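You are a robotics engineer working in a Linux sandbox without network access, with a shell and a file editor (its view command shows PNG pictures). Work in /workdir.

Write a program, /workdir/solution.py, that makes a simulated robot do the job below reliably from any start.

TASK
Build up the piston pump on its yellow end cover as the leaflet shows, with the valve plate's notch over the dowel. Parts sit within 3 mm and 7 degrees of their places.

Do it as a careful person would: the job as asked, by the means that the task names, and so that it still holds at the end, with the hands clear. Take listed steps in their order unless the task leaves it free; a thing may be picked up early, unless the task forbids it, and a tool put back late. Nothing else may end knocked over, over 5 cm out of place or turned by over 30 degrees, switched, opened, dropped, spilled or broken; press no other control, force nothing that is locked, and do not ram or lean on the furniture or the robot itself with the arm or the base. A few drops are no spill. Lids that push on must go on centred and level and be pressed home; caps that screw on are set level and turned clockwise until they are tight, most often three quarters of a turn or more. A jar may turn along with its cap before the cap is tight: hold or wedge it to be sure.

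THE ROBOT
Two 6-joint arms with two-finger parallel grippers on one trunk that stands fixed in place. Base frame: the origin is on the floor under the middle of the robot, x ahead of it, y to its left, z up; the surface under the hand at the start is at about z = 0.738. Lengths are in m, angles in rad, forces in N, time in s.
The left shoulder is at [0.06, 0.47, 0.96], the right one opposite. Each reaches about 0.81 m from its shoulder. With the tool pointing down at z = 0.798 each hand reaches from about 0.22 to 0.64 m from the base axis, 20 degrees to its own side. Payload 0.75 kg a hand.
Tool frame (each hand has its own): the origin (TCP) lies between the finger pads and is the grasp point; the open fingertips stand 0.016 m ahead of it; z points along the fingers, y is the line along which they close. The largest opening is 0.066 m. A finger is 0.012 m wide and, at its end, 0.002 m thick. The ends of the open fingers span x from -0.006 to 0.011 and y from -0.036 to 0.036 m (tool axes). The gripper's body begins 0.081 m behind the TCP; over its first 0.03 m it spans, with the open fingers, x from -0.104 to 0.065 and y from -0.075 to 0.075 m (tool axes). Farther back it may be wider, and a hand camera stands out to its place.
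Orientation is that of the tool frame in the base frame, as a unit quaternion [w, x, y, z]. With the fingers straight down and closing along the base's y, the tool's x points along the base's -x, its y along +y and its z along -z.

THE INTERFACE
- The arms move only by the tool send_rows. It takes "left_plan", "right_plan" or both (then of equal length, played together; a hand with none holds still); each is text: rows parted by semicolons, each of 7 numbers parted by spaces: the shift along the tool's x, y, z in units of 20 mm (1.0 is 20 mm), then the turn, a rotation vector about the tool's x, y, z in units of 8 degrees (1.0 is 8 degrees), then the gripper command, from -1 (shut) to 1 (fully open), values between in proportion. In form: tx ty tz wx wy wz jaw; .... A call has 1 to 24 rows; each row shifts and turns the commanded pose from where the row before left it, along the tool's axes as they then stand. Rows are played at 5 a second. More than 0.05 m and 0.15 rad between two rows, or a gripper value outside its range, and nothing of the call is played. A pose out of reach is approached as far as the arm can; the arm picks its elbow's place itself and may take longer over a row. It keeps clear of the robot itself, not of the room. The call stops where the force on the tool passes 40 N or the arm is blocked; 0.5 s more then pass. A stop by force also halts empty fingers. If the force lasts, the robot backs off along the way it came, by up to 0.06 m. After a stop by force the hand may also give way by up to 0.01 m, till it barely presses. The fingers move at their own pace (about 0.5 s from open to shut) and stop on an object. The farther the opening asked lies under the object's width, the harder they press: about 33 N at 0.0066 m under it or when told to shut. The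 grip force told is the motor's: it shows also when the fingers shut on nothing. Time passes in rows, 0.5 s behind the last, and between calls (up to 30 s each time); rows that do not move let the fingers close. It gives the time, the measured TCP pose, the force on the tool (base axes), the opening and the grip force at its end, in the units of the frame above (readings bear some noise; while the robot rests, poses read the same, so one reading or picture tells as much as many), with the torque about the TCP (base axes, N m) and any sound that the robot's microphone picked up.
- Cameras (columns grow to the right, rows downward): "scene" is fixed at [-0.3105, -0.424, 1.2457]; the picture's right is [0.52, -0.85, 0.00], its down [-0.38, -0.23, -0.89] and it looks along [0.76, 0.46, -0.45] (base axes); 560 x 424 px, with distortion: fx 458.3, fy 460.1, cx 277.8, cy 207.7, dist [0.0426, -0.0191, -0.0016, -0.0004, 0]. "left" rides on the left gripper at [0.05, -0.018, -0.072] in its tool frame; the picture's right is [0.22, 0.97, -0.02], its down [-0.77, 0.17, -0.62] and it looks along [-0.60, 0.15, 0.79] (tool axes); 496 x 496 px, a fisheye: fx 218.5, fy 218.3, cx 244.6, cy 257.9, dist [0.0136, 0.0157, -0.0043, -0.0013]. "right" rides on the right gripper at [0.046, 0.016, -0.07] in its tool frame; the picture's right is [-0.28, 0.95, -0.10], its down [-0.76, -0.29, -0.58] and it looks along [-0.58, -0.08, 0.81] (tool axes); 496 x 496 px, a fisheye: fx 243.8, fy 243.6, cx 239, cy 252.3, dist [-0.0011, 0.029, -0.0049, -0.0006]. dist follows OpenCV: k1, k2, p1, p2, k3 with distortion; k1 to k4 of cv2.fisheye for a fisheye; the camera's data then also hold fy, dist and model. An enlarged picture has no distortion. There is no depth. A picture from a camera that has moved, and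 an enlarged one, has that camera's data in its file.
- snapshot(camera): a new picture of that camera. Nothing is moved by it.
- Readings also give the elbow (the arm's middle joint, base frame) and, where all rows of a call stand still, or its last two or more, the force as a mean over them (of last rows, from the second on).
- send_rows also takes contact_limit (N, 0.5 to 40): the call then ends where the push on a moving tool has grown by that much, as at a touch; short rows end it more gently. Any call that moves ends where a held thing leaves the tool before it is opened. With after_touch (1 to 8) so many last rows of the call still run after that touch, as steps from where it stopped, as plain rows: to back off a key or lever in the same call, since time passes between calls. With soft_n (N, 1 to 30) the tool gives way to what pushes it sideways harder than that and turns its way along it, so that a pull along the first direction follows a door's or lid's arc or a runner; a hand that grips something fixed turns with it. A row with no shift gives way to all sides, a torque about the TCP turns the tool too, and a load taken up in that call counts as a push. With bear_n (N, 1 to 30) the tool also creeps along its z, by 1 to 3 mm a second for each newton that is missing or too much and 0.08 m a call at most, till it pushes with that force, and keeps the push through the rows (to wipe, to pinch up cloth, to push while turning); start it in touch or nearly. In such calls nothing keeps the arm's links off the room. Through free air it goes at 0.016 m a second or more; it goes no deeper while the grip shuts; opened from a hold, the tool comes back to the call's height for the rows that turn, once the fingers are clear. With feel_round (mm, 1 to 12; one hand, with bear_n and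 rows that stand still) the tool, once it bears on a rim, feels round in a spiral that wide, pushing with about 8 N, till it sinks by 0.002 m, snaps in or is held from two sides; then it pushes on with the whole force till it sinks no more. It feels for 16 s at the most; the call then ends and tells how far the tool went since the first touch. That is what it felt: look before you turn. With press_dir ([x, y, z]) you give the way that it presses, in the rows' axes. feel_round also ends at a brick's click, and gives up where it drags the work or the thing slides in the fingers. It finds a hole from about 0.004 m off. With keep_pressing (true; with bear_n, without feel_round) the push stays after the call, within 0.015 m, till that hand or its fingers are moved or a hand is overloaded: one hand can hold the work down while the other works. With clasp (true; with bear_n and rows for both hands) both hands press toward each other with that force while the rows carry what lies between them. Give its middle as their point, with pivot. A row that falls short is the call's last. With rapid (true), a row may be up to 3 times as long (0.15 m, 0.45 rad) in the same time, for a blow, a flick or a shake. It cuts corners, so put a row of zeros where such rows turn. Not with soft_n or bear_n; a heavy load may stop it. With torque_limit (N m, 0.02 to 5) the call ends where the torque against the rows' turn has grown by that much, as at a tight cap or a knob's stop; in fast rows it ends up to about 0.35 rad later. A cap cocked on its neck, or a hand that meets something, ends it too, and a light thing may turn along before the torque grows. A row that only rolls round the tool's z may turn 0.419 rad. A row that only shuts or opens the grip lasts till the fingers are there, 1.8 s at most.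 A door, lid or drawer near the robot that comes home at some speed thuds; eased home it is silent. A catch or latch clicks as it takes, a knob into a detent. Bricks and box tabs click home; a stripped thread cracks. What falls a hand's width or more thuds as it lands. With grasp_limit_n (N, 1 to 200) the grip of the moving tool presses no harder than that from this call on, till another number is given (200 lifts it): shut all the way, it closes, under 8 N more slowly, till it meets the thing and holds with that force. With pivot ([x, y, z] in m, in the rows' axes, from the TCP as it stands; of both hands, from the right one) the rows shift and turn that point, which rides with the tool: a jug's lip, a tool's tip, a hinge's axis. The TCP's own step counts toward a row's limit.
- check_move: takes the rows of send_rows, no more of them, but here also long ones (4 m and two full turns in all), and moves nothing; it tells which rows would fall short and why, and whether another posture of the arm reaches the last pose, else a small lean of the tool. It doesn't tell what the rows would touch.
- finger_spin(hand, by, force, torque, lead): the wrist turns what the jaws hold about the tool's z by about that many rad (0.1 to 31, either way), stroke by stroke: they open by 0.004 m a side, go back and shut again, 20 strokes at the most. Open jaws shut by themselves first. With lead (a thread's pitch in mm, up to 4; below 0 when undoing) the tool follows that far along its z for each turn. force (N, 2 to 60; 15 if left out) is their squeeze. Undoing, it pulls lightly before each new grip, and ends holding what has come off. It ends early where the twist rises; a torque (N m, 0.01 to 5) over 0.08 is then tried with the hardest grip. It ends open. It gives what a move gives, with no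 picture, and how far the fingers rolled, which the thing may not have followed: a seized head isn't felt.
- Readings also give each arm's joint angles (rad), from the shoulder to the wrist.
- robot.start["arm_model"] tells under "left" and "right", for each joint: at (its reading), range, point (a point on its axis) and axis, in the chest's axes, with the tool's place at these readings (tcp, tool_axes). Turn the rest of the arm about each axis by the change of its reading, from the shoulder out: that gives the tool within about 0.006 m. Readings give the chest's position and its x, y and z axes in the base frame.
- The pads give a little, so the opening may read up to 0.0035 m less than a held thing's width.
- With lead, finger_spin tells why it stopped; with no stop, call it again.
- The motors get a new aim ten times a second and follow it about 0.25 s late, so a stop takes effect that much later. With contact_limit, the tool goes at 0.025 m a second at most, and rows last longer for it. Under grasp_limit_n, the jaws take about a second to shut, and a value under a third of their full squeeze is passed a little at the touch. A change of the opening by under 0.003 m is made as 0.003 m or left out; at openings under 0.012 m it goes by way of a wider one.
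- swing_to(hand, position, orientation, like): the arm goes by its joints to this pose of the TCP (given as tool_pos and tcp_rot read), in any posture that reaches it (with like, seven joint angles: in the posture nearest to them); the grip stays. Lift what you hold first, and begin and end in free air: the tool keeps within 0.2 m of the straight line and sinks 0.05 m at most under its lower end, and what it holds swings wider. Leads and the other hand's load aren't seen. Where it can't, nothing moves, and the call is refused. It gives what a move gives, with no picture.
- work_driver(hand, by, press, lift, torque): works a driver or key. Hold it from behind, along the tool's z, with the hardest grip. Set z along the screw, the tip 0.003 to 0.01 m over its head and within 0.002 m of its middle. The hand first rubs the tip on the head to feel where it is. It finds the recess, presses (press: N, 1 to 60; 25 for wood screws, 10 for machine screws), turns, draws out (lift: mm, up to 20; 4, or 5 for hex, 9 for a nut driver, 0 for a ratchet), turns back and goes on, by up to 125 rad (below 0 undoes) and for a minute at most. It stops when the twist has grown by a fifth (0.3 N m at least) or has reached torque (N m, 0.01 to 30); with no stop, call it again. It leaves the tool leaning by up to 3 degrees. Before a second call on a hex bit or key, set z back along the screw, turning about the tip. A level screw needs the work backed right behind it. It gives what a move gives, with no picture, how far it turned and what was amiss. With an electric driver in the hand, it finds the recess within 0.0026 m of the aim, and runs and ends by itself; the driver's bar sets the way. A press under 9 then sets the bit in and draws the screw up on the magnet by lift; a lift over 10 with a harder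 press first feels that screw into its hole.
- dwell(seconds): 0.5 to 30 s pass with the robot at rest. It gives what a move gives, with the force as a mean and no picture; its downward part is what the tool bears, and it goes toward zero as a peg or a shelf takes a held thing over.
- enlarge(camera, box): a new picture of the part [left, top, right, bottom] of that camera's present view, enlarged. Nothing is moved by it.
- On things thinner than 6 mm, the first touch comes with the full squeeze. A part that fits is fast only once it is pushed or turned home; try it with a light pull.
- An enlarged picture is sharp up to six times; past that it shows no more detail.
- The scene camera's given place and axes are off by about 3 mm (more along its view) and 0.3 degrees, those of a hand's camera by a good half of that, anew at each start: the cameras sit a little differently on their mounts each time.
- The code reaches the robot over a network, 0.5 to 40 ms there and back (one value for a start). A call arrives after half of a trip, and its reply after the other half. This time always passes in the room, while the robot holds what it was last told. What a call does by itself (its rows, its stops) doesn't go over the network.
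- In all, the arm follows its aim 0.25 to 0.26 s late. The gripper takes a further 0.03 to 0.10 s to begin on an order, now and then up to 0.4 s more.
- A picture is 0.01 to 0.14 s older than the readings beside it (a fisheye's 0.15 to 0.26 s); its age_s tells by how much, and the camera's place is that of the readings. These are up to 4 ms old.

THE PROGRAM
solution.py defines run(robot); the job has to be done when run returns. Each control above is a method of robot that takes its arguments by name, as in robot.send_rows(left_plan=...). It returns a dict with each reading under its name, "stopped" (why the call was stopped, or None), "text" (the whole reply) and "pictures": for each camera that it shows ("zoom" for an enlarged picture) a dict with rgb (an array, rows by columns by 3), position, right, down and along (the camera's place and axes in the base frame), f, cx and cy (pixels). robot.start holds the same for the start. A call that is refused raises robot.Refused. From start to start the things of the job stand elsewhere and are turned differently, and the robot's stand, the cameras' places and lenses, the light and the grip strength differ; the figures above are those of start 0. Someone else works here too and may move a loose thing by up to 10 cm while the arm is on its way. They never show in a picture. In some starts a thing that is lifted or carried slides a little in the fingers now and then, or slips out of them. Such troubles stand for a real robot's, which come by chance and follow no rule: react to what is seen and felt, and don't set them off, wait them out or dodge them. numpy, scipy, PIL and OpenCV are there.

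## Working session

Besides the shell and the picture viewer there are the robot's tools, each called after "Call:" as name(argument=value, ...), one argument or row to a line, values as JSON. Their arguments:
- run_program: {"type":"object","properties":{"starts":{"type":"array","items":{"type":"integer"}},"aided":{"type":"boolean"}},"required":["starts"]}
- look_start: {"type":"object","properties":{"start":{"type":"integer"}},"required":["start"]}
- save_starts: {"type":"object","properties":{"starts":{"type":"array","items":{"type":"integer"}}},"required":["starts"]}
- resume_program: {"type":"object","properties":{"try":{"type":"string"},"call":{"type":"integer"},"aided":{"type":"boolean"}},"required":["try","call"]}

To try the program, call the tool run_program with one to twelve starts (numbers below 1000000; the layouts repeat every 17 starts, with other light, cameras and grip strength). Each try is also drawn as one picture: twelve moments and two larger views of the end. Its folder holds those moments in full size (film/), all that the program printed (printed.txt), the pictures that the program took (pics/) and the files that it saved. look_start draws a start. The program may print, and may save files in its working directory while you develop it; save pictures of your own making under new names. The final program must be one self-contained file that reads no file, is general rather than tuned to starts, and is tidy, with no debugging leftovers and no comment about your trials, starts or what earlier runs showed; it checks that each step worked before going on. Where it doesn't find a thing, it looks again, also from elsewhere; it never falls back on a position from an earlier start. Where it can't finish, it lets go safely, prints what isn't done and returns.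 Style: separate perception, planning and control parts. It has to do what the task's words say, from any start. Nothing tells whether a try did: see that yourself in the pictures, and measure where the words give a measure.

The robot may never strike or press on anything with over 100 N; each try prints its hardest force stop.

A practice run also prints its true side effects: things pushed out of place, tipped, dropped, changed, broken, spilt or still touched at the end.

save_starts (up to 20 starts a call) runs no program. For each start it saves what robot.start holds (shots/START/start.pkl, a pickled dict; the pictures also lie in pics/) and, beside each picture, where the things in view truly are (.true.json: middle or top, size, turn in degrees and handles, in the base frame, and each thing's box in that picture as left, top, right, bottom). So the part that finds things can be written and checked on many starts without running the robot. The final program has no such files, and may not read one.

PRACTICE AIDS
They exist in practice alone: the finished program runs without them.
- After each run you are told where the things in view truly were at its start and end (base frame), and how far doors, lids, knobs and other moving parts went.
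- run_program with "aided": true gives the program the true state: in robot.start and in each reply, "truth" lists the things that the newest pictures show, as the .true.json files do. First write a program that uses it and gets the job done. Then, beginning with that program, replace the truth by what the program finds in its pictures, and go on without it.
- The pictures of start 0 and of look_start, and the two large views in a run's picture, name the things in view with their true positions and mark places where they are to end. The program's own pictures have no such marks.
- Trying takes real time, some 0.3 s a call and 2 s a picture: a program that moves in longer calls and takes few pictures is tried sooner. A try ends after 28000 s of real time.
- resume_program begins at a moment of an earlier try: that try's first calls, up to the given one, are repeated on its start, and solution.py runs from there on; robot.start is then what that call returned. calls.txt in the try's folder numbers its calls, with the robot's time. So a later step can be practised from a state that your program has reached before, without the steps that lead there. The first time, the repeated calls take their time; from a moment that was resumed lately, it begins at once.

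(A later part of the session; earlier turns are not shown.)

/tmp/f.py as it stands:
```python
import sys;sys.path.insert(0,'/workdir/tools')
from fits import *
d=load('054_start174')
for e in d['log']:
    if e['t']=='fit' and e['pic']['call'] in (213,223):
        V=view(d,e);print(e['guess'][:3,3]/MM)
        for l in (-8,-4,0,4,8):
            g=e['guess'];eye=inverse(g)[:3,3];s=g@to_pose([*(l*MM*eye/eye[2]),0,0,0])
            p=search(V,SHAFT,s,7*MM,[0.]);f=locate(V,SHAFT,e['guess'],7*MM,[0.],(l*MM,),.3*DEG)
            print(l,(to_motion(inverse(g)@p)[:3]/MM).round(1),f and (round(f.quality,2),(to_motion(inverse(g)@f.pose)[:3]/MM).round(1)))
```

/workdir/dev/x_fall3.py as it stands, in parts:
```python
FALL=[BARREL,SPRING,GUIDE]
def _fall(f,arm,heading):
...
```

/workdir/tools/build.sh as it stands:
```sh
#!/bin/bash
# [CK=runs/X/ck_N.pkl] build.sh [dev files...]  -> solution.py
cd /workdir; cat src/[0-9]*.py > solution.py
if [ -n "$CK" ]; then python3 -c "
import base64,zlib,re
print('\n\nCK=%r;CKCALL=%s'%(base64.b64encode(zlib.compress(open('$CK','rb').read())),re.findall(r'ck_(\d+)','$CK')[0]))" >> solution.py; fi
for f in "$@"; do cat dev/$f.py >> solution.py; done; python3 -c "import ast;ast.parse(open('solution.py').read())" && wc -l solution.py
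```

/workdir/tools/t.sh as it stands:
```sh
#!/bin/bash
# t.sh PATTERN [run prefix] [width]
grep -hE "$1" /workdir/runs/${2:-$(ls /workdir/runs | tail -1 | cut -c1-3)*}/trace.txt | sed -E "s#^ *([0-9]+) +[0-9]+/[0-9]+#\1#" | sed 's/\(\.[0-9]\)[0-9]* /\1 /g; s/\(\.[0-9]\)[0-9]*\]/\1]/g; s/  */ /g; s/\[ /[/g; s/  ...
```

```bash
cd /workdir; tools/t.sh "PICK|SETDOWN|LYING|LOSE|REFIND|TROUBLE|REPLY|HELD|LOWER|_P|_U| open 0" '072*' 130 | head -90;  CK=runs/071_start260/ck_378.pkl tools/build.sh hooks resume x_fall3 x_upto; sed -i 's/^FALL=\[BARREL,SPRING,GUIDE\]/FALL=[GUIDE]/' solution.py
```

```text
332 TROUBLE resumed
342 fit l cylinder barrel_P q0.8 [1.3 -7.4 2.1] [0.1 -0.4 5.1]
342 fit l cylinder barrel_P q0.2 [10.9 16.0 0.9] [0.4 -0.8 60.]
342 fit l cylinder barrel_P q0.6 [4.7 -0.8 4.0] [-1.5 -1.5 -85.2]
342 fit l cylinder barrel_P q0.3 [4.8 -10.2 0.6] [0.2 0.3 -84.6]
342 fit l cylinder barrel_P q0.1 [1.7 -11.2 -2.2] [-0.1 -0.1 -54.9]
342 fit l cylinder barrel_P q0.4 [1.7 1.8 1.8] [-0.1 -0.9 0.2]
342 LYING cylinder barrel True [564.5 79.8 768.4] [0.9 0.4 0.]
342 PICK cylinder barrel [564.5 79.8 768.4] left lean -51 head -64 -> -60 cost 0.8 real 455 cpu 3
347 fit l cylinder barrel_P q0.8 [0.0 -0.0 0.5] [0.0 -0.1 -0.0]
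347 fit l cylinder barrel_P q0.2 [-3.1 -14.4 -3.4] [-1.1 2.0 58.3]
347 fit l cylinder barrel_P q0.3 [2.5 5.1 -1.5] [1.4 -1.1 88.3]
347 fit l cylinder barrel_P q0.3 [0.9 3.7 -0.0] [-0.7 -0.9 -87.0]
347 fit l cylinder barrel_P q0.1 [7.1 7.3 -0.4] [0.3 0.8 -32.8]
347 fit l cylinder barrel_P q0.8 [0.1 -0.0 0.5] [0.1 -0.2 -0.0]
347 LYING cylinder barrel True [564.6 79.7 768.4] [0.9 0.4 -0.]
351 fit l cylinder barrel_P q0.7 [0.1 0.1 -0.1] [-0.6 -0.0 0.0]
351 fit l cylinder barrel_P q0.1 [-5.8 -11.9 -0.2] [-0.5 0.8 58.5]
351 fit l cylinder barrel_P q0.3 [-2.4 1.0 -1.1] [-2.0 2.6 78.6]
351 fit l cylinder barrel_P q0.3 [-2.1 -4.0 -3.4] [-1.5 -2.5 -82.1]
351 fit l cylinder barrel_P q0.2 [5.5 8.6 1.5] [-0.1 -0.2 -31.7]
351 fit l cylinder barrel_P q0.7 [0.1 0.1 -0.1] [-0.6 -0.0 0.0]
351 LYING cylinder barrel True [564.7 79.9 768.4] [0.9 0.4 0.]
361 LOWER 0.4 f 1.5 -> 2.9
363 open 0.0 -> 43.9
368 SETDOWN left cylinder barrel [509.0 291. 768.4]
372 HELD cylinder barrel False [0. 0. 0.] [0. 0. 0.] tilt 90.1 M 0.11
378 LOWER 1.8 f -3.4 -> 2.6
380 PICK cylinder barrel [513.2 287.1 769.6] left lean -57 head -150 -> -99 cost 0.6 real 542 cpu 4
386 fit l cylinder barrel_P q0.8 [-0.5 4.5 -0.7] [0.0 -0.6 0.8]
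386 fit l cylinder barrel_P q0.2 [5.1 8.7 -1.6] [-0.3 0.5 61.5]
386 fit l cylinder barrel_P q0.5 [3.6 6.2 3.4] [-0.8 -0.9 -86.6]
386 fit l cylinder barrel_P q0.5 [3.6 6.6 3.2] [-2.1 -2.4 -86.5]
386 fit l cylinder barrel_P q0.1 [-0.9 -1.6 2.5] [1.0 1.9 -55.0]
386 fit l cylinder barrel_P q0.3 [-0.4 15.3 1.9] [0.0 1.9 -2.2]
386 LYING cylinder barrel True [510.1 290.9 768.3] [0.8 0.5 0.]
390 fit l cylinder barrel_P q0.7 [0.2 0. -0.6] [-0.6 -0.4 0.1]
390 fit l cylinder barrel_P q0.1 [-16.8 10.6 -2.2] [-0. -0.1 32.8]
390 fit l cylinder barrel_P q0.5 [3.3 2.0 2.2] [-1.0 -1.3 -87.4]
390 fit l cylinder barrel_P q0.5 [3.3 2.0 2.2] [-1.1 -1.3 -87.5]
390 fit l cylinder barrel_P q0.2 [0.8 -4.9 -0.7] [0.3 0.4 -58.7]
390 fit l cylinder barrel_P q0.7 [0.2 -0. -0.6] [-0.7 -0.4 0.1]
390 LYING cylinder barrel True [510.2 290.9 768.3] [0.8 0.5 0.]
415 LOWER -1.5 f 1.5 -> 1.9
417 open 0.0 -> 57.6
420 SETDOWN left cylinder barrel [490. 280. 783.4]
425 HELD cylinder barrel False [0. 0. 0.] [0. 0. 0.] tilt 0.5 M 0.11
431 LOWER 2.4 f -1.9 -> 5.6
433 PICK cylinder barrel [490.4 279.6 784.6] left lean 44 head 6 -> -30 cost 2.9 real 627 cpu 5
441 fit l cylinder barrel_U q1.0 [-1.1 -0.9 -3.8] [0.3 0.2 -0.]
445 fit l cylinder barrel_U q1.0 [0.3 0.0 1.1] [0.0 0.0 0.]
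445 TROUBLE the cylinder barrel is the other way up
451 PICK cylinder barrel [491.7 278.5 783.3] left lean 33 head 61 -> 60 cost 0.1 real 655 cpu 9
456 fit l cylinder barrel_U q0.9 [0.0 0.7 -0.2] [-0.0 -0.0 -0.]
460 fit l cylinder barrel_U q0.9 [0.0 -0.1 0.2] [-0.2 0.0 0.]
467 LOWER 0.2 f 1.7 -> 1.9
469 open 0.0 -> 57.8
472 SETDOWN left cylinder barrel [501. 299.0 768.6]
478 fit l cylinder barrel_U q0.9 [0. 0.1 0.5] [0.7 -1.7 -0.]
478 HELD cylinder barrel True [1.0 1.3 0.6] [0.2 -0.1 -0.4] tilt 88.4 M 0.11
485 LOWER 2.9 f -3.0 -> 5.4
487 PICK cylinder barrel [479.7 260.3 770.3] left lean -57 head 60 -> 61 cost 0.1 real 725 cpu 10
493 fit l cylinder barrel_P q0.9 [1.0 -2.1 -2.7] [-0.8 -0.0 0.7]
493 fit l cylinder barrel_P q0.2 [-9.3 -12.3 3.2] [-0.2 0.3 54.9]
493 fit l cylinder barrel_P q0.3 [-1.9 -3.5 0.1] [0.2 0.2 -87.5]
493 fit l cylinder barrel_P q0.3 [-1.6 -2.8 0.5] [2.0 2.3 -84.9]
493 fit l cylinder barrel_P q0.1 [-7.0 0.2 1.] [0.7 2.7 -31.8]
493 fit l cylinder barrel_P q0.9 [1.0 -2.1 -2.7] [-0.8 -0.0 0.7]
493 LYING cylinder barrel True [477.4 260.5 768.6] [-0.4 -0.8 -0.]
496 fit l cylinder barrel_P q0.6 [-0.2 1.1 -0.5] [0.1 0.8 -0.7]
496 fit l cylinder barrel_P q0.2 [-8.6 -6.2 -1.4] [0.4 -0.5 60.1]
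496 fit l cylinder barrel_P q0.2 [2.3 0.5 1.9] [1.7 -1.6 89.9]
496 fit l cylinder barrel_P q0.3 [1.4 11.7 0.8] [-2.3 -2.3 -86.5]
496 fit l cylinder barrel_P q0.2 [-7.5 -2.5 -0.5] [0.1 0.7 -32.1]
496 fit l cylinder barrel_P q0.6 [0.1 1.8 -1.6] [1.0 -0.6 0.1]
496 LYING cylinder barrel True [478.9 259.7 768.7] [-0.4 -0.8 0.]
504 LOWER 0.3 f 1.0 -> 1.9
506 open 0.0 -> 57.6
509 SETDOWN left cylinder barrel [490. 280. 783.8]
513 HELD cylinder barrel False [0. 0. 0.] [0. 0. 0.] tilt 0.1 M 0.10
524 LOWER 2.7 f -2.4 -> 4.4
526 PICK cylinder barrel [494.2 280.4 785.4] left lean 44 head 12 -> -30 cost 2.9 real 804 cpu 11
533 fit l cylinder barrel_U q0.7 [-2.2 0.7 -3.2] [4.5 -0.8 -0.3]
537 fit l cylinder barrel_U q0.3 [-0.2 -0.1 -0.3] [-0.0 0.0 0.]
546 LOWER 0.0 f 2.6 -> 2.7
548 open 0.0 -> 57.6
557 HELD cylinder barrel True [-0.0 0.3 -0.3] [0.6 0.1 -0.8] tilt 0.5 M 0.20
562 HELD cylinder barrel True [-0.0 0.1 -0.0] [-0.0 0.0 0.2] tilt 0.5 M 0.08
569 LOWER -1.1 f -5.9 -> -7.5
588 LOWER -0.0 f -7.5 -> -3.6
2978 solution.py
```

Call:
resume_program(
  try="071_start260",
  call=378,
  aided=true,
)

```text
start 260: the program ran to its end; ended at 1360 s after 1399 calls; force stops 0; side effects: none; picture: runs/073_start260/film.png
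truly, at the start (base frame, m): valve plate middle [0.325, 0.175, 0.766], turned -170.0 degrees; cylinder barrel middle [0.34, -0.086, 0.766], turned -158.0 degrees; barrel spring middle [0.569, 0.177, 0.75], turned -95.0 degrees; ball guide middle [0.386, 0.387, 0.761], turned -169.0 degrees; retainer plate middle [0.319, 0.264, 0.764], turned 117.0 degrees; drive shaft middle [0.534, -0.327, 0.813], turned -52.0 degrees; thrust plate middle [0.315, 0.351, 0.767], turned -155.0 degrees; pump piston middle [0.401, -0.271, 0.771], turned 53.0 degrees; pump piston middle [0.326, -0.292, 0.771], turned 10.0 degrees; pump piston middle [0.357, -0.329, 0.771], turned 136.0 degrees; pump piston middle [0.414, -0.376, 0.771], turned -3.0 degrees; pump piston middle [0.403, -0.148, 0.771], turned 180.0 degrees; pump piston middle [0.53, -0.243, 0.775], turned -157.0 degrees; pump piston middle [0.68, -0.278, 0.771], turned 122.0 degrees; pump end cover middle [0.483, -0.006, 0.763], turned -80.0 degrees; parts board middle [0.368, 0.266, 0.754], turned -87.0 degrees
truly, at the end (base frame, m): valve plate middle [0.483, -0.006, 0.78], turned -80.0 degrees; cylinder barrel middle [0.483, -0.006, 0.806], turned 125.0 degrees; barrel spring middle [0.483, -0.006, 0.834], turned 77.0 degrees; ball guide middle [0.552, 0.13, 0.755], turned -22.0 degrees; retainer plate middle [0.319, 0.264, 0.764], turned 117.0 degrees; drive shaft middle [0.483, -0.006, 0.819], turned -40.0 degrees; thrust plate middle [0.315, 0.351, 0.767], turned -155.0 degrees; pump piston middle [0.401, -0.271, 0.771], turned 53.0 degrees; pump piston middle [0.326, -0.292, 0.771], turned 10.0 degrees; pump piston middle [0.357, -0.329, 0.771], turned 136.0 degrees; pump piston middle [0.414, -0.376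, 0.771], turned -3.0 degrees; pump piston middle [0.403, -0.148, 0.771], turned 180.0 degrees; pump piston middle [0.531, -0.243, 0.775], turned -157.0 degrees; pump piston middle [0.68, -0.278, 0.771], turned 122.0 degrees; piston block middle [0.507, -0.265, 0.759], turned -87.0 degrees; leaflet middle [0.729, 0.028, 0.877], turned -81.0 degrees
Trying again: resumed
fall ball guide [0.47 0.24 0.87] 34.427895967778696
Trying again: let fall
in f
    r=old(*a,**k)
  File "solution.py", line 2778, in fit_next
    thing, self.plan = self.choose(kind)
                       ~~~~~~~~~~~^^^^^^
  File "solution.py", line 2745, in choose
    raise Hopeless(f"the {kind.name} cannot be found")
<run_path>.Hopeless: the ball guide cannot be found
```

```bash
cd /workdir && ls && ls runs | tail -20 && wc -l src/*.py && cat tools/build.sh && cat tools/t.sh
```

```text
dev
exp
pics
runs
shots
solution.py
solution_056.py
solution_060.py
solution_065_final.py
solution_066_final.py
solution_069_final.py
src
start0
tools
v
069_start255
069_start256
069_start257
069_start258
069_start259
069_start260
069_start261
069_start262
069_start263
069_start270
069_start271
070_start257
070_start260
070_start261
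071_start258
071_start260
071_start261
071_start263
072_start263
073_start260
   244 src/10_geometry.py
   186 src/20_parts.py
   348 src/30_views.py
   114 src/35_calibration.py
    70 src/38_chart.py
   320 src/40_bench.py
   323 src/50_planning.py
   101 src/55_pump.py
   347 src/60_control.py
    45 src/65_mover.py
   105 src/70_scout.py
   127 src/72_steady.py
   226 src/74_handler.py
   149 src/76_fitter.py
   127 src/78_job.py
    15 src/90_run.py
  2847 total
#!/bin/bash
# [CK=runs/X/ck_N.pkl] build.sh [dev files...]  -> solution.py
cd /workdir; cat src/[0-9]*.py > solution.py
if [ -n "$CK" ]; then python3 -c "
import base64,zlib,re
print('\n\nCK=%r;CKCALL=%s'%(base64.b64encode(zlib.compress(open('$CK','rb').read())),re.findall(r'ck_(\d+)','$CK')[0]))" >> solution.py; fi
for f in "$@"; do cat dev/$f.py >> solution.py; done; python3 -c "import ast;ast.parse(open('solution.py').read())" && wc -l solution.py
#!/bin/bash
# t.sh PATTERN [run prefix] [width]
grep -hE "$1" /workdir/runs/${2:-$(ls /workdir/runs | tail -1 | cut -c1-3)*}/trace.txt | sed -E "s#^ *([0-9]+) +[0-9]+/[0-9]+#\1#" | sed 's/\(\.[0-9]\)[0-9]* /\1 /g; s/\(\.[0-9]\)[0-9]*\]/\1]/g; s/  */ /g; s/\[ /[/g; s/ \]/]/g' | cut -c1-${3:-130}
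```

```bash
cd /workdir && cat src/20_parts.py
```

```text
def arc(radius, z=0.0, centre=(0.0, 0.0), start=0.0, end=TURN, polarity=0, wall=0.0, bevel=0.0):
    """Edge samples on a level arc given in mm: position, tangent, polarity, wall and bevel.

    The polarity is 1 where the inside is known to be the brighter side, -1 for the outside.
    A wall of that depth under the arc faces outward, or inward if negative; where the camera
    sees it, the outline runs along its foot. A bevel, signed likewise, shows either of its edges.
    """
    count = int(np.clip(5 * radius, 30, 90) * (end - start) / TURN)
    angle = start + (np.arange(count) + 0.5) * (end - start) / count
    c, s, one = np.cos(angle), np.sin(angle), np.ones(count)
    return np.column_stack([(centre[0] + radius * c) * MM, (centre[1] + radius * s) * MM,
                            z * MM * one, -s, c, 0 * one, np.outer(one, [polarity, wall * MM, bevel * MM])])


def cylinder_points(radius, height, rings=2):
    rim = arc(radius / MM)[::2, :3]
    return np.vstack([rim - depth * UP for depth in np.linspace(0, height, rings)])


def line(start, end, count=6):
    """Edge samples on a straight line given in mm."""
    start, along = np.array(start) * MM, np.subtract(end, start) * MM
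    return np.array([[*(start + along * (i + 0.5) / count), *(along / norm(along)), 0, 0, 0]
                     for i in range(count)])


BORES = [19.5 * MM * direction(TURN / 4 + i * TURN / 7) for i in range(7)]
DOWEL = np.array([0.0, -25.0, 3.0]) * MM


def bore_edges(radius):
    return np.vstack([arc(radius, centre=bore / MM, bevel=5.87 - radius) for bore in BORES])


@dataclass(eq=False)
class Kind:
    """A kind of part. Its frame lies in the middle of its top face, with z up."""

    name: str
    radius: float
    height: float
    curves: list              # groups of edge samples, all of which show on the real thing
    berth: float = 0.0        # how far a pedestal raises it over the board, or the rack lets it sink
    hole: float = 0.0
    mass: float = 0.0
    symmetry: int = 0         # number of equal turns; 0 for a plain round part
    tint: int = 0             # 1 if it is more red than blue, -1 if more blue than red
    grip_depth: float = 0.0   # how far under the top the fingers end
    seated: float = 0.0       # height of its top over the cover's face in the finished pump
    favour: float = 0.0       # what its fit counts for more than that of the same part's other face

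    def __post_init__(self):
        self.edges = np.vstack(self.curves)
        self.relief = (abs(self.edges[:, 7]) - self.edges[:, 2]).max()
        self.groups = np.repeat(np.arange(len(self.curves)), [len(c) for c in self.curves])
        self.keyed = self.symmetry == 1
        self.wide = self.radius > 0.02
        self.slender = self.height > 4 * self.radius

    def edges_from(self, eye):
        """The edge samples as they show from a point in the part's frame."""
        edges = self.edges.copy()
        outward = np.cross(edges[:, 3:6], UP)
        facing = ((eye - edges[:, :3]) * outward).sum(1) * edges[:, 7] > 0
        edges[facing, 2] -= abs(edges[facing, 7])
        return edges

    def lowest(self, pose):
        """The height of what the part rests on, standing or lying."""
        return pose[2, 3] - (self.radius if lies(pose) else self.height)

    @property
    def from_profile(self):
        """The part's frame in that of its profile."""
        return make_pose(rot_y(TURN / 4), (self.height / 2, 0, 0))

    @property
    def other_end(self):
        return make_pose(rot_x(np.pi), -self.height * UP)


@dataclass(eq=False)
class Profile(Kind):
    """A part seen from the side. Its frame lies in its middle, with x toward the part's top."""

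    bands: tuple = ()         # where, along x and in mm, brass or splines begin and end
    splined: bool = False
    slope: float = 0.0        # of its axis, when it lies on something level

    def edges_from(self, eye):
        roll, points = rot_x(np.arctan2(eye[1], eye[2])), self.edges[:, :3].copy()
        points[:, 2] += self.edges[:, 3] * points[:, 1]**2 / (2 * norm(eye[1:]))
        return np.hstack([points @ roll, self.edges[:, 3:6] @ roll, self.edges[:, 6:]])


def flanks(radius, start, end):
    """Edge samples on the outline of a cylinder along x, given in mm."""
    return np.vstack([line((start, y, 0), (end, y, 0), 4 + int(end - start) // 3) for y in (-radius, radius)])


def girdle(radius, x, span=TURN / 3, polarity=0):
    """Edge samples on the upper part of a circle round x, given in mm."""
    edges = arc(radius, x, start=np.pi - span / 2, end=np.pi + span / 2, polarity=polarity)
    return np.hstack([edges[:, :3] @ rot_y(-TURN / 4), edges[:, 3:6] @ rot_y(-TURN / 4), edges[:, 6:]])


def drum(steps, rims):
    """The two flanks and the rims of a short part along x, from (radius, start, end) and (radius, x) in mm."""
    return [*(np.vstack([line((start, side * radius, 0), (end, side * radius, 0), 24 // len(steps))
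                         for radius, start, end in steps]) for side in (-1, 1)),
            np.vstack([girdle(*rim) for rim in rims])]


ON_PEDESTAL, IN_RACK = 9 * MM, -26 * MM
WIDEST_SPIGOT = 10 * MM

COVER = Kind("end cover", 70 * MM, 32 * MM,
             [arc(40.9), np.vstack([arc(4.15, centre=c, polarity=-1)
                                    for c in itertools.product((-44, 44), repeat=2)])],
             hole=30 * MM, symmetry=4, tint=1)
VALVE = Kind("valve plate", 29 * MM, 8 * MM,
             [arc(28.5, start=-80 * DEG, end=260 * DEG, bevel=0.4), arc(13.3, bevel=-1.1),
              np.vstack([arc(r, start=a - 48 * DEG, end=a + 48 * DEG)
                         for r in (16.1, 23) for a in (0, np.pi)]),
              np.vstack([line((-3, -28, 0), (-3, -23.5, 0)), line((3, -28, 0), (3, -23.5, 0)),
                         line((-2.5, -23, 0), (2.5, -23, 0))])],
             ON_PEDESTAL, hole=12 * MM, mass=0.1, symmetry=1, grip_depth=4.8 * MM, seated=8 * MM)
SHAFT = Kind("drive shaft", 7.5 * MM, 130 * MM, [arc(5.5), arc(7.5, z=-2)],
             IN_RACK, mass=0.17, grip_depth=20 * MM, seated=108 * MM)
BARREL = Kind("cylinder barrel", 29 * MM, 44 * MM,
              [arc(28.45, bevel=0.45), arc(8.9, bevel=-1.05), bore_edges(6.6)],
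              hole=8 * MM, mass=0.5, symmetry=7, grip_depth=20 * MM, seated=52 * MM)
SPRING = Kind("spring", 11 * MM, 12 * MM,
              [arc(10.8, z=-1.3, polarity=1, wall=9.4), arc(8.32, z=-1.3, polarity=-1, wall=-9.4)],
              hole=8 * MM, mass=0.01, tint=-1, grip_depth=9 * MM, seated=64 * MM)
GUIDE = Kind("ball guide", 12 * MM, 16 * MM, [arc(7.86), arc(8.87), arc(11.82, z=-8, wall=8)],
             hole=8 * MM, mass=0.02, tint=1, grip_depth=13.5 * MM, seated=80 * MM)
RETAINER = Kind("retainer plate", 29 * MM, 5 * MM,
                [arc(28.5, bevel=0.4), arc(10.3, bevel=-0.45), bore_edges(6.25)],
                ON_PEDESTAL, hole=10 * MM, mass=0.05, symmetry=7, grip_depth=9.5 * MM, seated=77 * MM)
PISTON = Kind("piston", 7.5 * MM, 55 * MM,
              [arc(7.05, bevel=0.4), arc(5.2, polarity=-1), arc(4.37, polarity=1)],
              IN_RACK, mass=0.04, tint=1, grip_depth=7 * MM, seated=82 * MM)
THRUST = Kind("thrust plate", 29 * MM, 10 * MM, [arc(28.45, bevel=0.45), arc(9.5, bevel=-1.5)],
              ON_PEDESTAL, hole=8 * MM, mass=0.18, grip_depth=11.5 * MM, seated=92 * MM)


def rotor(count):
    """The retainer with that many pistons home in it; its frame lies level with their heads."""
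    holes = [arc(6.25, -5, bore / MM, bevel=-0.38) for bore in BORES[count:]]
    heads = [arc(radius, 0, bore / MM, polarity=polarity)
             for bore in BORES[:count] for radius, polarity in ((5.2, -1), (4.37, 1))]
    return Kind("retainer plate", 29 * MM, 10 * MM, [np.vstack([arc(28.5, -5, bevel=0.4), *holes, *heads])])


ROTORS = [rotor(count) for count in range(8)]
PROFILES = {
    PISTON: Profile("piston", 27.5 * MM, 6.5 * MM,
                    [np.vstack([flanks(5.5, -25, 15), girdle(5.5, -25.5), girdle(3.5, -27.5)]),
                     np.vstack([flanks(5.5, 15.5, 22), flanks(7.5, 22.7, 27),
                                girdle(5.5, 15.3), girdle(7.5, 22.5), girdle(7.2, 27.4)])],
                    symmetry=1, grip_depth=10 * MM, bands=(15.3, 27.5), slope=2.3 * DEG),
    SHAFT: Profile("drive shaft", 65 * MM, 7.5 * MM,
                   [flanks(7.5, -62, 62), np.vstack([girdle(7.5, -63), girdle(7.5, 63)])],
                   symmetry=2, grip_depth=68 * MM, bands=(-32, 6, 51, 64), splined=True),
    BARREL: Profile("cylinder barrel", 36.5 * MM, 29 * MM, drum([(28.8, -21, 21)], [(28.8, -21.8), (28.8, 21.8)]),
                    symmetry=2, grip_depth=29 * MM),
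    SPRING: Profile("spring", 12.5 * MM, 11 * MM,
                    [np.vstack([flanks(10.5, -4.4, 4.4), girdle(10.5, -5.4), girdle(10.5, 5.4)])],
                    symmetry=2, tint=-1, grip_depth=10 * MM),
    GUIDE: Profile("ball guide", 14.5 * MM, 12 * MM,
                   drum([(11.9, -7, -0.8), (9.9, 0.8, 4.5)], [(11.8, -7.7), (11.9, -0.1), (8.9, 7.9)]),
                   symmetry=1, tint=1, grip_depth=14 * MM)}
UNDERSIDES = {
    BARREL: replace(BARREL, curves=THRUST.curves, symmetry=0, favour=-0.25),
    GUIDE: replace(GUIDE, curves=[arc(7.9, z=-1.2), arc(8.95, polarity=-1), arc(11.45, bevel=0.45)], favour=0.1)}
HELD_PISTON = replace(PROFILES[PISTON], curves=[
    *PROFILES[PISTON].curves, np.vstack([girdle(5.2, 27.5, TURN, -1), girdle(4.37, 27.5, TURN, 1)])])
ORDER = [VALVE, SHAFT, BARREL, SPRING, GUIDE, RETAINER, *[PISTON] * 7, THRUST]
MOST_DISTINCT_FIRST = [VALVE, RETAINER, BARREL, THRUST, PISTON, SPRING, GUIDE, SHAFT]

BOARD_SIZE = (0.19, 0.27, 0.009)
RACK_SIZE = (0.096, 0.176, 0.03)
LEAFLET_STAND, LEAFLET_HEIGHT, LEAFLET_SLOPE = (0.193, 0.42), 0.297, 63 * DEG
```

```bash
cd /workdir && cat src/30_views.py
```

```text
# ------------------------------------------------------------------------------------------------
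# Perception: pictures and edge fitting
# ------------------------------------------------------------------------------------------------

LEVEL, ASKEW = 0.5 * DEG, 9 * DEG


def sample(image, pixels):
    """Bilinear samples of an image at a 2-D array of pixel positions; zero outside."""
    return cv2.remap(image, pixels.astype(np.float32), None, cv2.INTER_LINEAR)


def camera_pose(picture):
    u, _, v = np.linalg.svd(np.array([picture["right"], picture["down"], picture["along"]]).T)
    return make_pose(u @ v, picture["position"])


class Lens:
    """Maps points in a camera's frame to pixels."""

    FIELD = 1.08    # the usable angle from the axis
    WIDEST = 1.7    # the same for an enlarged picture, as a tangent

    def __init__(self, picture):
        self.focal = np.array([picture["f"], picture.get("fy", picture["f"])])
        self.centre = np.array([picture["cx"], picture["cy"]]) - 0.5
        self.fisheye = picture["dist"] if picture.get("model") == "fisheye" else None
        self.size = picture["rgb"].shape[0]

    def project(self, points):
        points = np.asarray(points)
        if self.fisheye is None:
            scale = 1 / np.maximum(points[..., 2], MM)
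        else:
            radius = np.hypot(points[..., 0], points[..., 1]) + 1e-12
            angle = np.minimum(np.arctan2(radius, points[..., 2]), 1.6)
            scale = angle * np.polyval([*self.fisheye[::-1], 1], angle**2) / radius
        return points[..., :2] * scale[..., None] * self.focal + self.centre

    def box_round(self, points):
        """The box to enlarge, so that the undistorted picture shows the points and is still sharp."""
        flat = np.clip(points[:, :2] / np.maximum(points[:, 2:], MM), -self.WIDEST, self.WIDEST)
        half = max(np.ptp(flat, axis=0).max() / 2, self.size / 12 / self.focal[0])
        middle = np.clip((flat.min(0) + flat.max(0)) / 2, half - self.WIDEST, self.WIDEST - half)
        corners = [[*(middle + half * np.array(side)), 1] for side in itertools.product((-1, 1), repeat=2)]
        inner = np.sort(self.project(corners), axis=0)[1:3]
        return [int(round(value)) for value in np.clip(inner, 0, self.size - 1).ravel()]


@dataclass
class Stance:
    """How an arm stood when it took a picture."""

    hand: str
    joints: np.ndarray
    load: float


class View:
    """A hand camera's picture, with a mask of the pixels where nothing is known to hide a plane."""

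    def __init__(self, picture, stance, mount, opening, plane):
        self.rgb = np.asarray(picture["rgb"], np.uint8)
        self.lens = Lens(picture)
        self.stance = stance
        self.plane = plane
        self.clear = np.zeros(self.rgb.shape[:2], np.uint8)
        self.clear[3:-3, 3:-3] = 1
        if self.lens.fisheye is not None:
            rows, columns = np.indices(self.clear.shape)
            radius = np.hypot(columns - self.lens.centre[0], rows - self.lens.centre[1])
            self.clear[radius > Lens.FIELD * self.lens.focal[0]] = 0
        for side in (-1, 1):
            sections = [apply(inverse(mount), finger_section(back, opening, side))
                        for back in np.linspace(-0.001, 0.075, 13)]
            for near, far in zip(sections, sections[1:]):
                self.hide(np.vstack([near, far]), margin=0.008)

    def hide(self, points, margin=0.003):
        """Masks a convex body, given by points in the camera's frame, with a margin in rad."""
        heights = apply(inverse(self.plane), points)[:, 2:]
        if heights.max() > 1.5 * MM:
            pixels = self.lens.project(points - np.minimum(heights, 0) * self.plane[:3, 2])
            hull = cv2.convexHull(np.clip(pixels, -2e4, 2e4).astype(np.int32))
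            cv2.fillConvexPoly(self.clear, hull, 0)
            cv2.polylines(self.clear, [hull], True, 0, int(2 * margin * self.lens.focal[0]) + 1)

    def hide_cylinder(self, top, radius, height):
        self.hide(apply(top, cylinder_points(radius, height)))

    def shows(self, points):
        return sample(self.clear, self.lens.project(points)[None])[0] > 0

    def blueness(self):
        """A view of how blue each pixel is, in which shadows and highlights have no edges."""
        _, green, blue = cv2.split(cv2.GaussianBlur(self.rgb.astype(np.float32), (0, 0), 0.7) + 15)
        view = copy(self)
        view.rgb = cv2.merge([100 * np.log(blue / green)] * 3)
        return view

    def flatten(self, plane, half, step):
        """The picture and its mask, drawn onto a square of the plane (a pose in the camera's frame)."""
        count = int(round(half / step))
        ticks = np.arange(-count, count + 1) * step
        points = (plane[:3, 3] + ticks[None, :, None] * plane[:3, 0]
                  + ticks[:, None, None] * plane[:3, 1])
        pixels = self.lens.project(points)
        image = self.rgb.astype(np.float32)
        shrink = step * self.lens.focal[0] / norm(plane[:3, 3])
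        if shrink > 1.3:
            image = cv2.GaussianBlur(image, (0, 0), 0.4 * shrink)
        return sample(image, pixels), sample(self.clear, pixels)


def gradients(image, blur):
    smooth = cv2.GaussianBlur(image.astype(np.float32), (0, 0), blur)
    return cv2.Scharr(smooth, -1, 1, 0) / 32, cv2.Scharr(smooth, -1, 0, 1) / 32


def edge_field(image, clear):
    """Each pixel's edge direction as a doubled angle, of length one where the edge is distinct."""
    gx, gy = gradients(image, 0.6)
    add = np.ones((1, 3), np.float32)
    xx, yy, xy = (cv2.transform(product, add) for product in (gx * gx, gy * gy, gx * gy))
    weight = clear / (xx + yy + 40)
    return cv2.merge([(xx - yy) * weight, 2 * xy * weight])


def edge_template(kind, yaw, eye, step):
    """The edge field that a part would leave on the plane of its top, seen from the eye."""
    turned = kind.edges_from(eye @ rot_z(yaw))[:, :3] @ rot_z(yaw).T
    flat = eye[:2] + (turned[:, :2] - eye[:2]) * (eye[2] / (eye[2] - turned[:, 2:]))
    angle = 2 * (np.arctan2(kind.edges[:, 4], kind.edges[:, 3]) + yaw) + np.pi
    reach = int(kind.radius / step) + 3
    cells = np.clip(np.round(flat / step).astype(int) + reach, 0, 2 * reach)
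    template = np.zeros((2 * reach + 1, 2 * reach + 1, 2), np.float32)
    np.add.at(template, (cells[:, 1], cells[:, 0]), np.column_stack([np.cos(angle), np.sin(angle)]))
    return cv2.GaussianBlur(template, (0, 0), 0.6) / len(angle)


def match_scores(field, kind, yaws, eye, step):
    """For each cell of an edge field, how well the part fits there and at which of the yaws."""
    templates = [edge_template(kind, yaw, eye, step) for yaw in yaws]
    reach = len(templates[0]) // 2
    padded = cv2.copyMakeBorder(field, reach, reach, reach, reach, cv2.BORDER_CONSTANT)
    scores = np.array([cv2.matchTemplate(padded, t, cv2.TM_CCORR) for t in templates])
    return scores.max(0), np.asarray(yaws)[scores.argmax(0)]


def peaks(scores, count, spacing):
    """The best cells (row, column) of a score map, no two nearer than the spacing."""
    scores = scores.copy()
    for _ in range(count):
        row, column = np.unravel_index(scores.argmax(), scores.shape)
        yield row, column
        cv2.circle(scores, (int(column), int(row)), int(spacing), -1, -1)


def all_yaws(kind, spacing):
    if not kind.symmetry:
        return [0.0]
    period = TURN / kind.symmetry
    return wrap(np.linspace(0, period, int(np.ceil(period / spacing)), endpoint=False), period)


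def search(view, kind, guess, reach, yaws):
    """The likeliest pose of a part in the plane of the guess, within that reach of it."""
    step = kind.radius / 28
    field = edge_field(*view.flatten(guess, kind.radius + reach, step))
    scores, best_yaw = match_scores(field, kind, yaws, inverse(guess)[:3, 3], step)
    offsets = (np.dstack(np.indices(scores.shape)[::-1]) - len(scores) // 2) * step
    scores[norm(offsets, axis=2) > reach] = -1
    cell = np.unravel_index(scores.argmax(), scores.shape)
    return guess @ upright([*offsets[cell], 0], best_yaw[cell])


def candidates(view, kind, plane, half, count):
    """Scores and poses of the places in a square of a plane that look most like a part's top."""
    step = max(kind.radius / 24, norm(plane[:3, 3]) / 300)
    image, clear = view.flatten(plane, half + kind.radius, step)
    scores, yaws = match_scores(edge_field(image, clear), kind, all_yaws(kind, (20 if kind is VALVE else 7) * DEG),
                                inverse(plane)[:3, 3], step)
    face = cylinder_points((kind.radius + kind.hole) / 2, 0, 1)[:, :2] / step
    for row, column in peaks(scores, count, kind.radius / step):
        own, around = np.median(sample(image, np.array([face, 3 * face]) + [column, row]), axis=1)
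        hollow = not kind.hole and own.sum() < 0.4 * around.sum()
        offset = (np.array([column, row]) - len(scores) // 2) * step
        if kind.tint * (own[0] - own[2]) >= 0 and not hollow and norm(offset) < half:
            yield scores[row, column], plane @ upright([*offset, 0], yaws[row, column])


@dataclass
class Fit:
    """A part's pose in a camera's frame.

    The edges' misfit after a small motion in the part's own axes is weights @ motion + misfit.
    """

    pose: np.ndarray
    weights: np.ndarray
    misfit: np.ndarray
    quality: float
    stance: Stance
    kind: Kind

    def residual(self, pose):
        return self.weights @ to_motion(inverse(self.pose) @ pose) + self.misfit

    def blend(self, guess, spread):
        """The pose that agrees best with the edges and with a guess of that spread."""
        rows = np.vstack([self.weights, np.diag(1 / np.asarray(spread))])
        wanted = np.concatenate([-self.residual(guess), np.zeros(6)])
        return guess @ to_pose(np.linalg.lstsq(rows, wanted, rcond=None)[0])


def spread_of(level, height, tilt, yaw):
    return np.array([level, level, height, tilt, tilt, yaw])


def project_edges(lens, edges, pose):
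    """Pixels and normals of edge samples, and their shift along these per motion of the part."""
    points, tangents = apply(pose, edges[:, :3]), edges[:, 3:6] @ pose[:3, :3].T
    flat = points[:, :2] / points[:, 2:]
    along = (tangents[:, :2] - flat * tangents[:, 2:]) * lens.focal
    normals = along[:, ::-1] * [1, -1] / norm(along, axis=1, keepdims=True)
    scaled = normals * lens.focal
    slope = (np.column_stack([scaled, -(scaled * flat).sum(1)]) / points[:, 2:]) @ pose[:3, :3]
    return lens.project(points), normals, np.hstack([slope, np.cross(edges[:, :3], slope)])


def find_edges(slopes, pixels, normals, polarity, reach):
    """For each sample, the distance to the best edge along its normal, and whether there is one."""
    steps = np.arange(-np.ceil(reach.max()) - 1, np.ceil(reach.max()) + 1.1, 0.5)
    probes = pixels[:, None] + steps[None, :, None] * normals[:, None]
    gx, gy = (sample(slope, probes) for slope in slopes)
    across = gx * normals[:, None, :1] + gy * normals[:, None, 1:]
    strength = norm(across, axis=2)
    usable = ((strength**2 > 0.8 * (gx**2 + gy**2).sum(2)) & (strength > 1.8)
              & (across.sum(2) * polarity[:, None] >= 0) & (abs(steps) <= reach))
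    crest = (strength >= np.roll(strength, 1, 1)) & (strength > np.roll(strength, -1, 1))
    score = usable * crest * np.sqrt(strength) * np.exp(-0.7 * (steps / reach)**2)
    best, rows = np.clip(score.argmax(1), 2, len(steps) - 3), np.arange(len(pixels))
    before, at, after = (strength[rows, best + i] for i in (-2, 0, 2))
    fine = np.clip(0.5 * (before - after) / np.minimum(before - 2 * at + after, -1e-3), -0.7, 0.7)
    return steps[best] + fine, score.max(1) > 0


def fit_edges(view, kind, guess, spread):
    """Refines a part's pose in an enlarged picture; None if too little of it shows."""
    slopes = gradients(view.rgb, 0.8)
    pixel = norm(guess[:3, 3]) / view.lens.focal[0]
    tolerance = max(1.0, 0.16 * MM / pixel)
    widest = max((0.3 * MM + kind.radius / 18) / pixel, 2 * tolerance)
    pose = guess
    for reach in np.geomspace(widest, 2 * tolerance, 7):
        edges = kind.edges_from(inverse(pose)[:3, 3])
        shown = view.shows(apply(pose, edges[:, :3]))
        if shown.mean() < 0.25:
            return None
        edges = edges[shown]
        pixels, normals, jacobian = project_edges(view.lens, edges, pose)
        bevel = np.cross(edges[:, 3:6], UP) * edges[:, 8:] - abs(edges[:, 8:]) * UP
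        half = (jacobian[:, :3] * bevel).sum(1) / 2
        across, found = find_edges(slopes, pixels + half[:, None] * normals, normals, edges[:, 6],
                                   reach + abs(half[:, None]))
        motion, drift = np.zeros(6), to_motion(inverse(guess) @ pose)
        for _ in range(4):
            offset = across - abs(half) * np.sign(across - jacobian @ motion)
            weight = found / (1 + (4 * (offset - jacobian @ motion) / reach)**2) / tolerance**2
            information = (jacobian.T * weight) @ jacobian
            motion = np.linalg.solve(information + np.diag(spread**-2.0),
                                     jacobian.T @ (weight * offset) - drift / spread**2)
        pose = pose @ to_pose(motion)
    rest = offset - jacobian @ motion
    good = found & (abs(rest) < tolerance + kind.radius / 250 / pixel)
    shares = [good[kind.groups[shown] == group].mean() for group in range(len(kind.curves))
              if (kind.groups[shown] == group).sum() >= 6]
    values, axes = np.linalg.eigh(information + 1e-6 * np.eye(6))
    weights = (axes * np.sqrt(values)).T
    misfit = -np.linalg.solve(weights.T, jacobian.T @ (weight * rest))
    # An edge seen a little too wide or narrow all round reads as a change of distance.
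    blur = weights[:, :3] @ inverse(pose)[:3, 3] * (0.03 * MM + 0.15 * pixel) / kind.radius
    soften = np.linalg.inv(np.linalg.cholesky(np.eye(6) + np.outer(blur, blur)))
    quality = (good.mean() + min(shares, default=0)) / 2 * min(1.0, 0.6 + shown.mean())
    return Fit(pose, soften @ weights, soften @ misfit, quality, view.stance, kind)


def best_fit(fits):
    return max(filter(None, fits), key=lambda fit: fit.quality, default=None)


def locate(view, kind, guess, reach, yaws, lifts, tilt):
    """The best fit of a part near a guess, or None.

    It is tried at each of the lifts along the line of sight and, if it may lie askew, tipped to all sides.
    """
    spread, eye = spread_of(3 * MM, 5 * MM, tilt, 0.1), inverse(guess)[:3, 3]
    view = view.blueness() if kind.tint < 0 else view
    tips = [np.zeros(3), *(tilt * direction(sixth * TURN / 6) for sixth in range(6) if tilt >= ASKEW)]
    starts = [guess @ to_pose([*(lift * eye / eye[2]), *tip]) for lift in lifts for tip in tips]
    return best_fit(fit_edges(view, kind, search(view, kind, start, reach, yaws), spread) for start in starts)


def locate_swung(view, hanging):
    """The best fit of a held piston that may have swung about y through its head, or None."""
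    head, spread = upright((HELD_PISTON.radius, 0, 0)), np.array([1.2 * MM] * 3 + [0.1 * DEG, 3 * DEG, 2 * DEG])
    guesses = [hanging @ head @ make_pose(rot_y(swing) @ rot_z(lean)) @ inverse(head)
               for swing in np.arange(-24, 25, 3) * DEG for lean in np.array([-3, 0, 3]) * DEG]
    return best_fit(fit_edges(view, HELD_PISTON, guess, spread) for guess in guesses)


def band_score(view, profile, pose):
    """How well the brass or the splines of a part that is seen from the side show where they should."""
    along, across = np.arange(-profile.radius / MM + 2, profile.radius / MM + 12), np.arange(-3.6, 3.7, 0.3)
    points = np.array([[(x, y, 0) for x in along] for y in across]) * MM
    eye = inverse(pose)[:3, 3] * [0, 1, 1]
    pixels = view.lens.project(apply(pose, points + 0.8 * profile.height * eye / norm(eye)))
    strip = np.log(sample(view.rgb, pixels) + 15.0)
    grooves = cv2.morphologyEx(strip.mean(2), cv2.MORPH_BLACKHAT, np.ones((7, 1), np.uint8))
    seen = (8 * grooves if profile.splined else strip[..., 0] - strip[..., 2]).mean(0)
    spread = np.cov(seen, np.searchsorted(profile.bands, along) % 2)
    return spread[0, 1] / np.sqrt((spread[0, 0] + 0.1**2) * spread[1, 1])


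def right_way_round(view, profile, pose):
    """The band score and the pose of a lying part, turned end for end if that agrees better.

    A part without bands scores by how much of its outline is in view.
    """
    if not profile.bands:
        return view.shows(apply(pose, profile.edges[:, :3])).mean(), pose
    return max(((band_score(view, profile, each), each) for each in (pose, pose @ upright((0, 0, 0), np.pi))),
               key=lambda option: option[0])


def dowel_scores(view, cover):
    """How sharply something stands out at each of the four places where the dowel may be."""
    scores = np.full(4, np.nan)
    for quarter in range(4):
        plane = cover @ upright(rot_z(quarter * TURN / 4) @ DOWEL)
        image, clear = view.flatten(plane, 5 * MM, 0.4 * MM)
        if clear.all():
            grey = np.log(image.mean(2) + 30)
            detail = cv2.GaussianBlur(grey, (0, 0), 0.8) - cv2.GaussianBlur(grey, (0, 0), 2.0)
            scores[quarter] = abs(detail[6:-6, 6:-6]).mean()
    return scores
```

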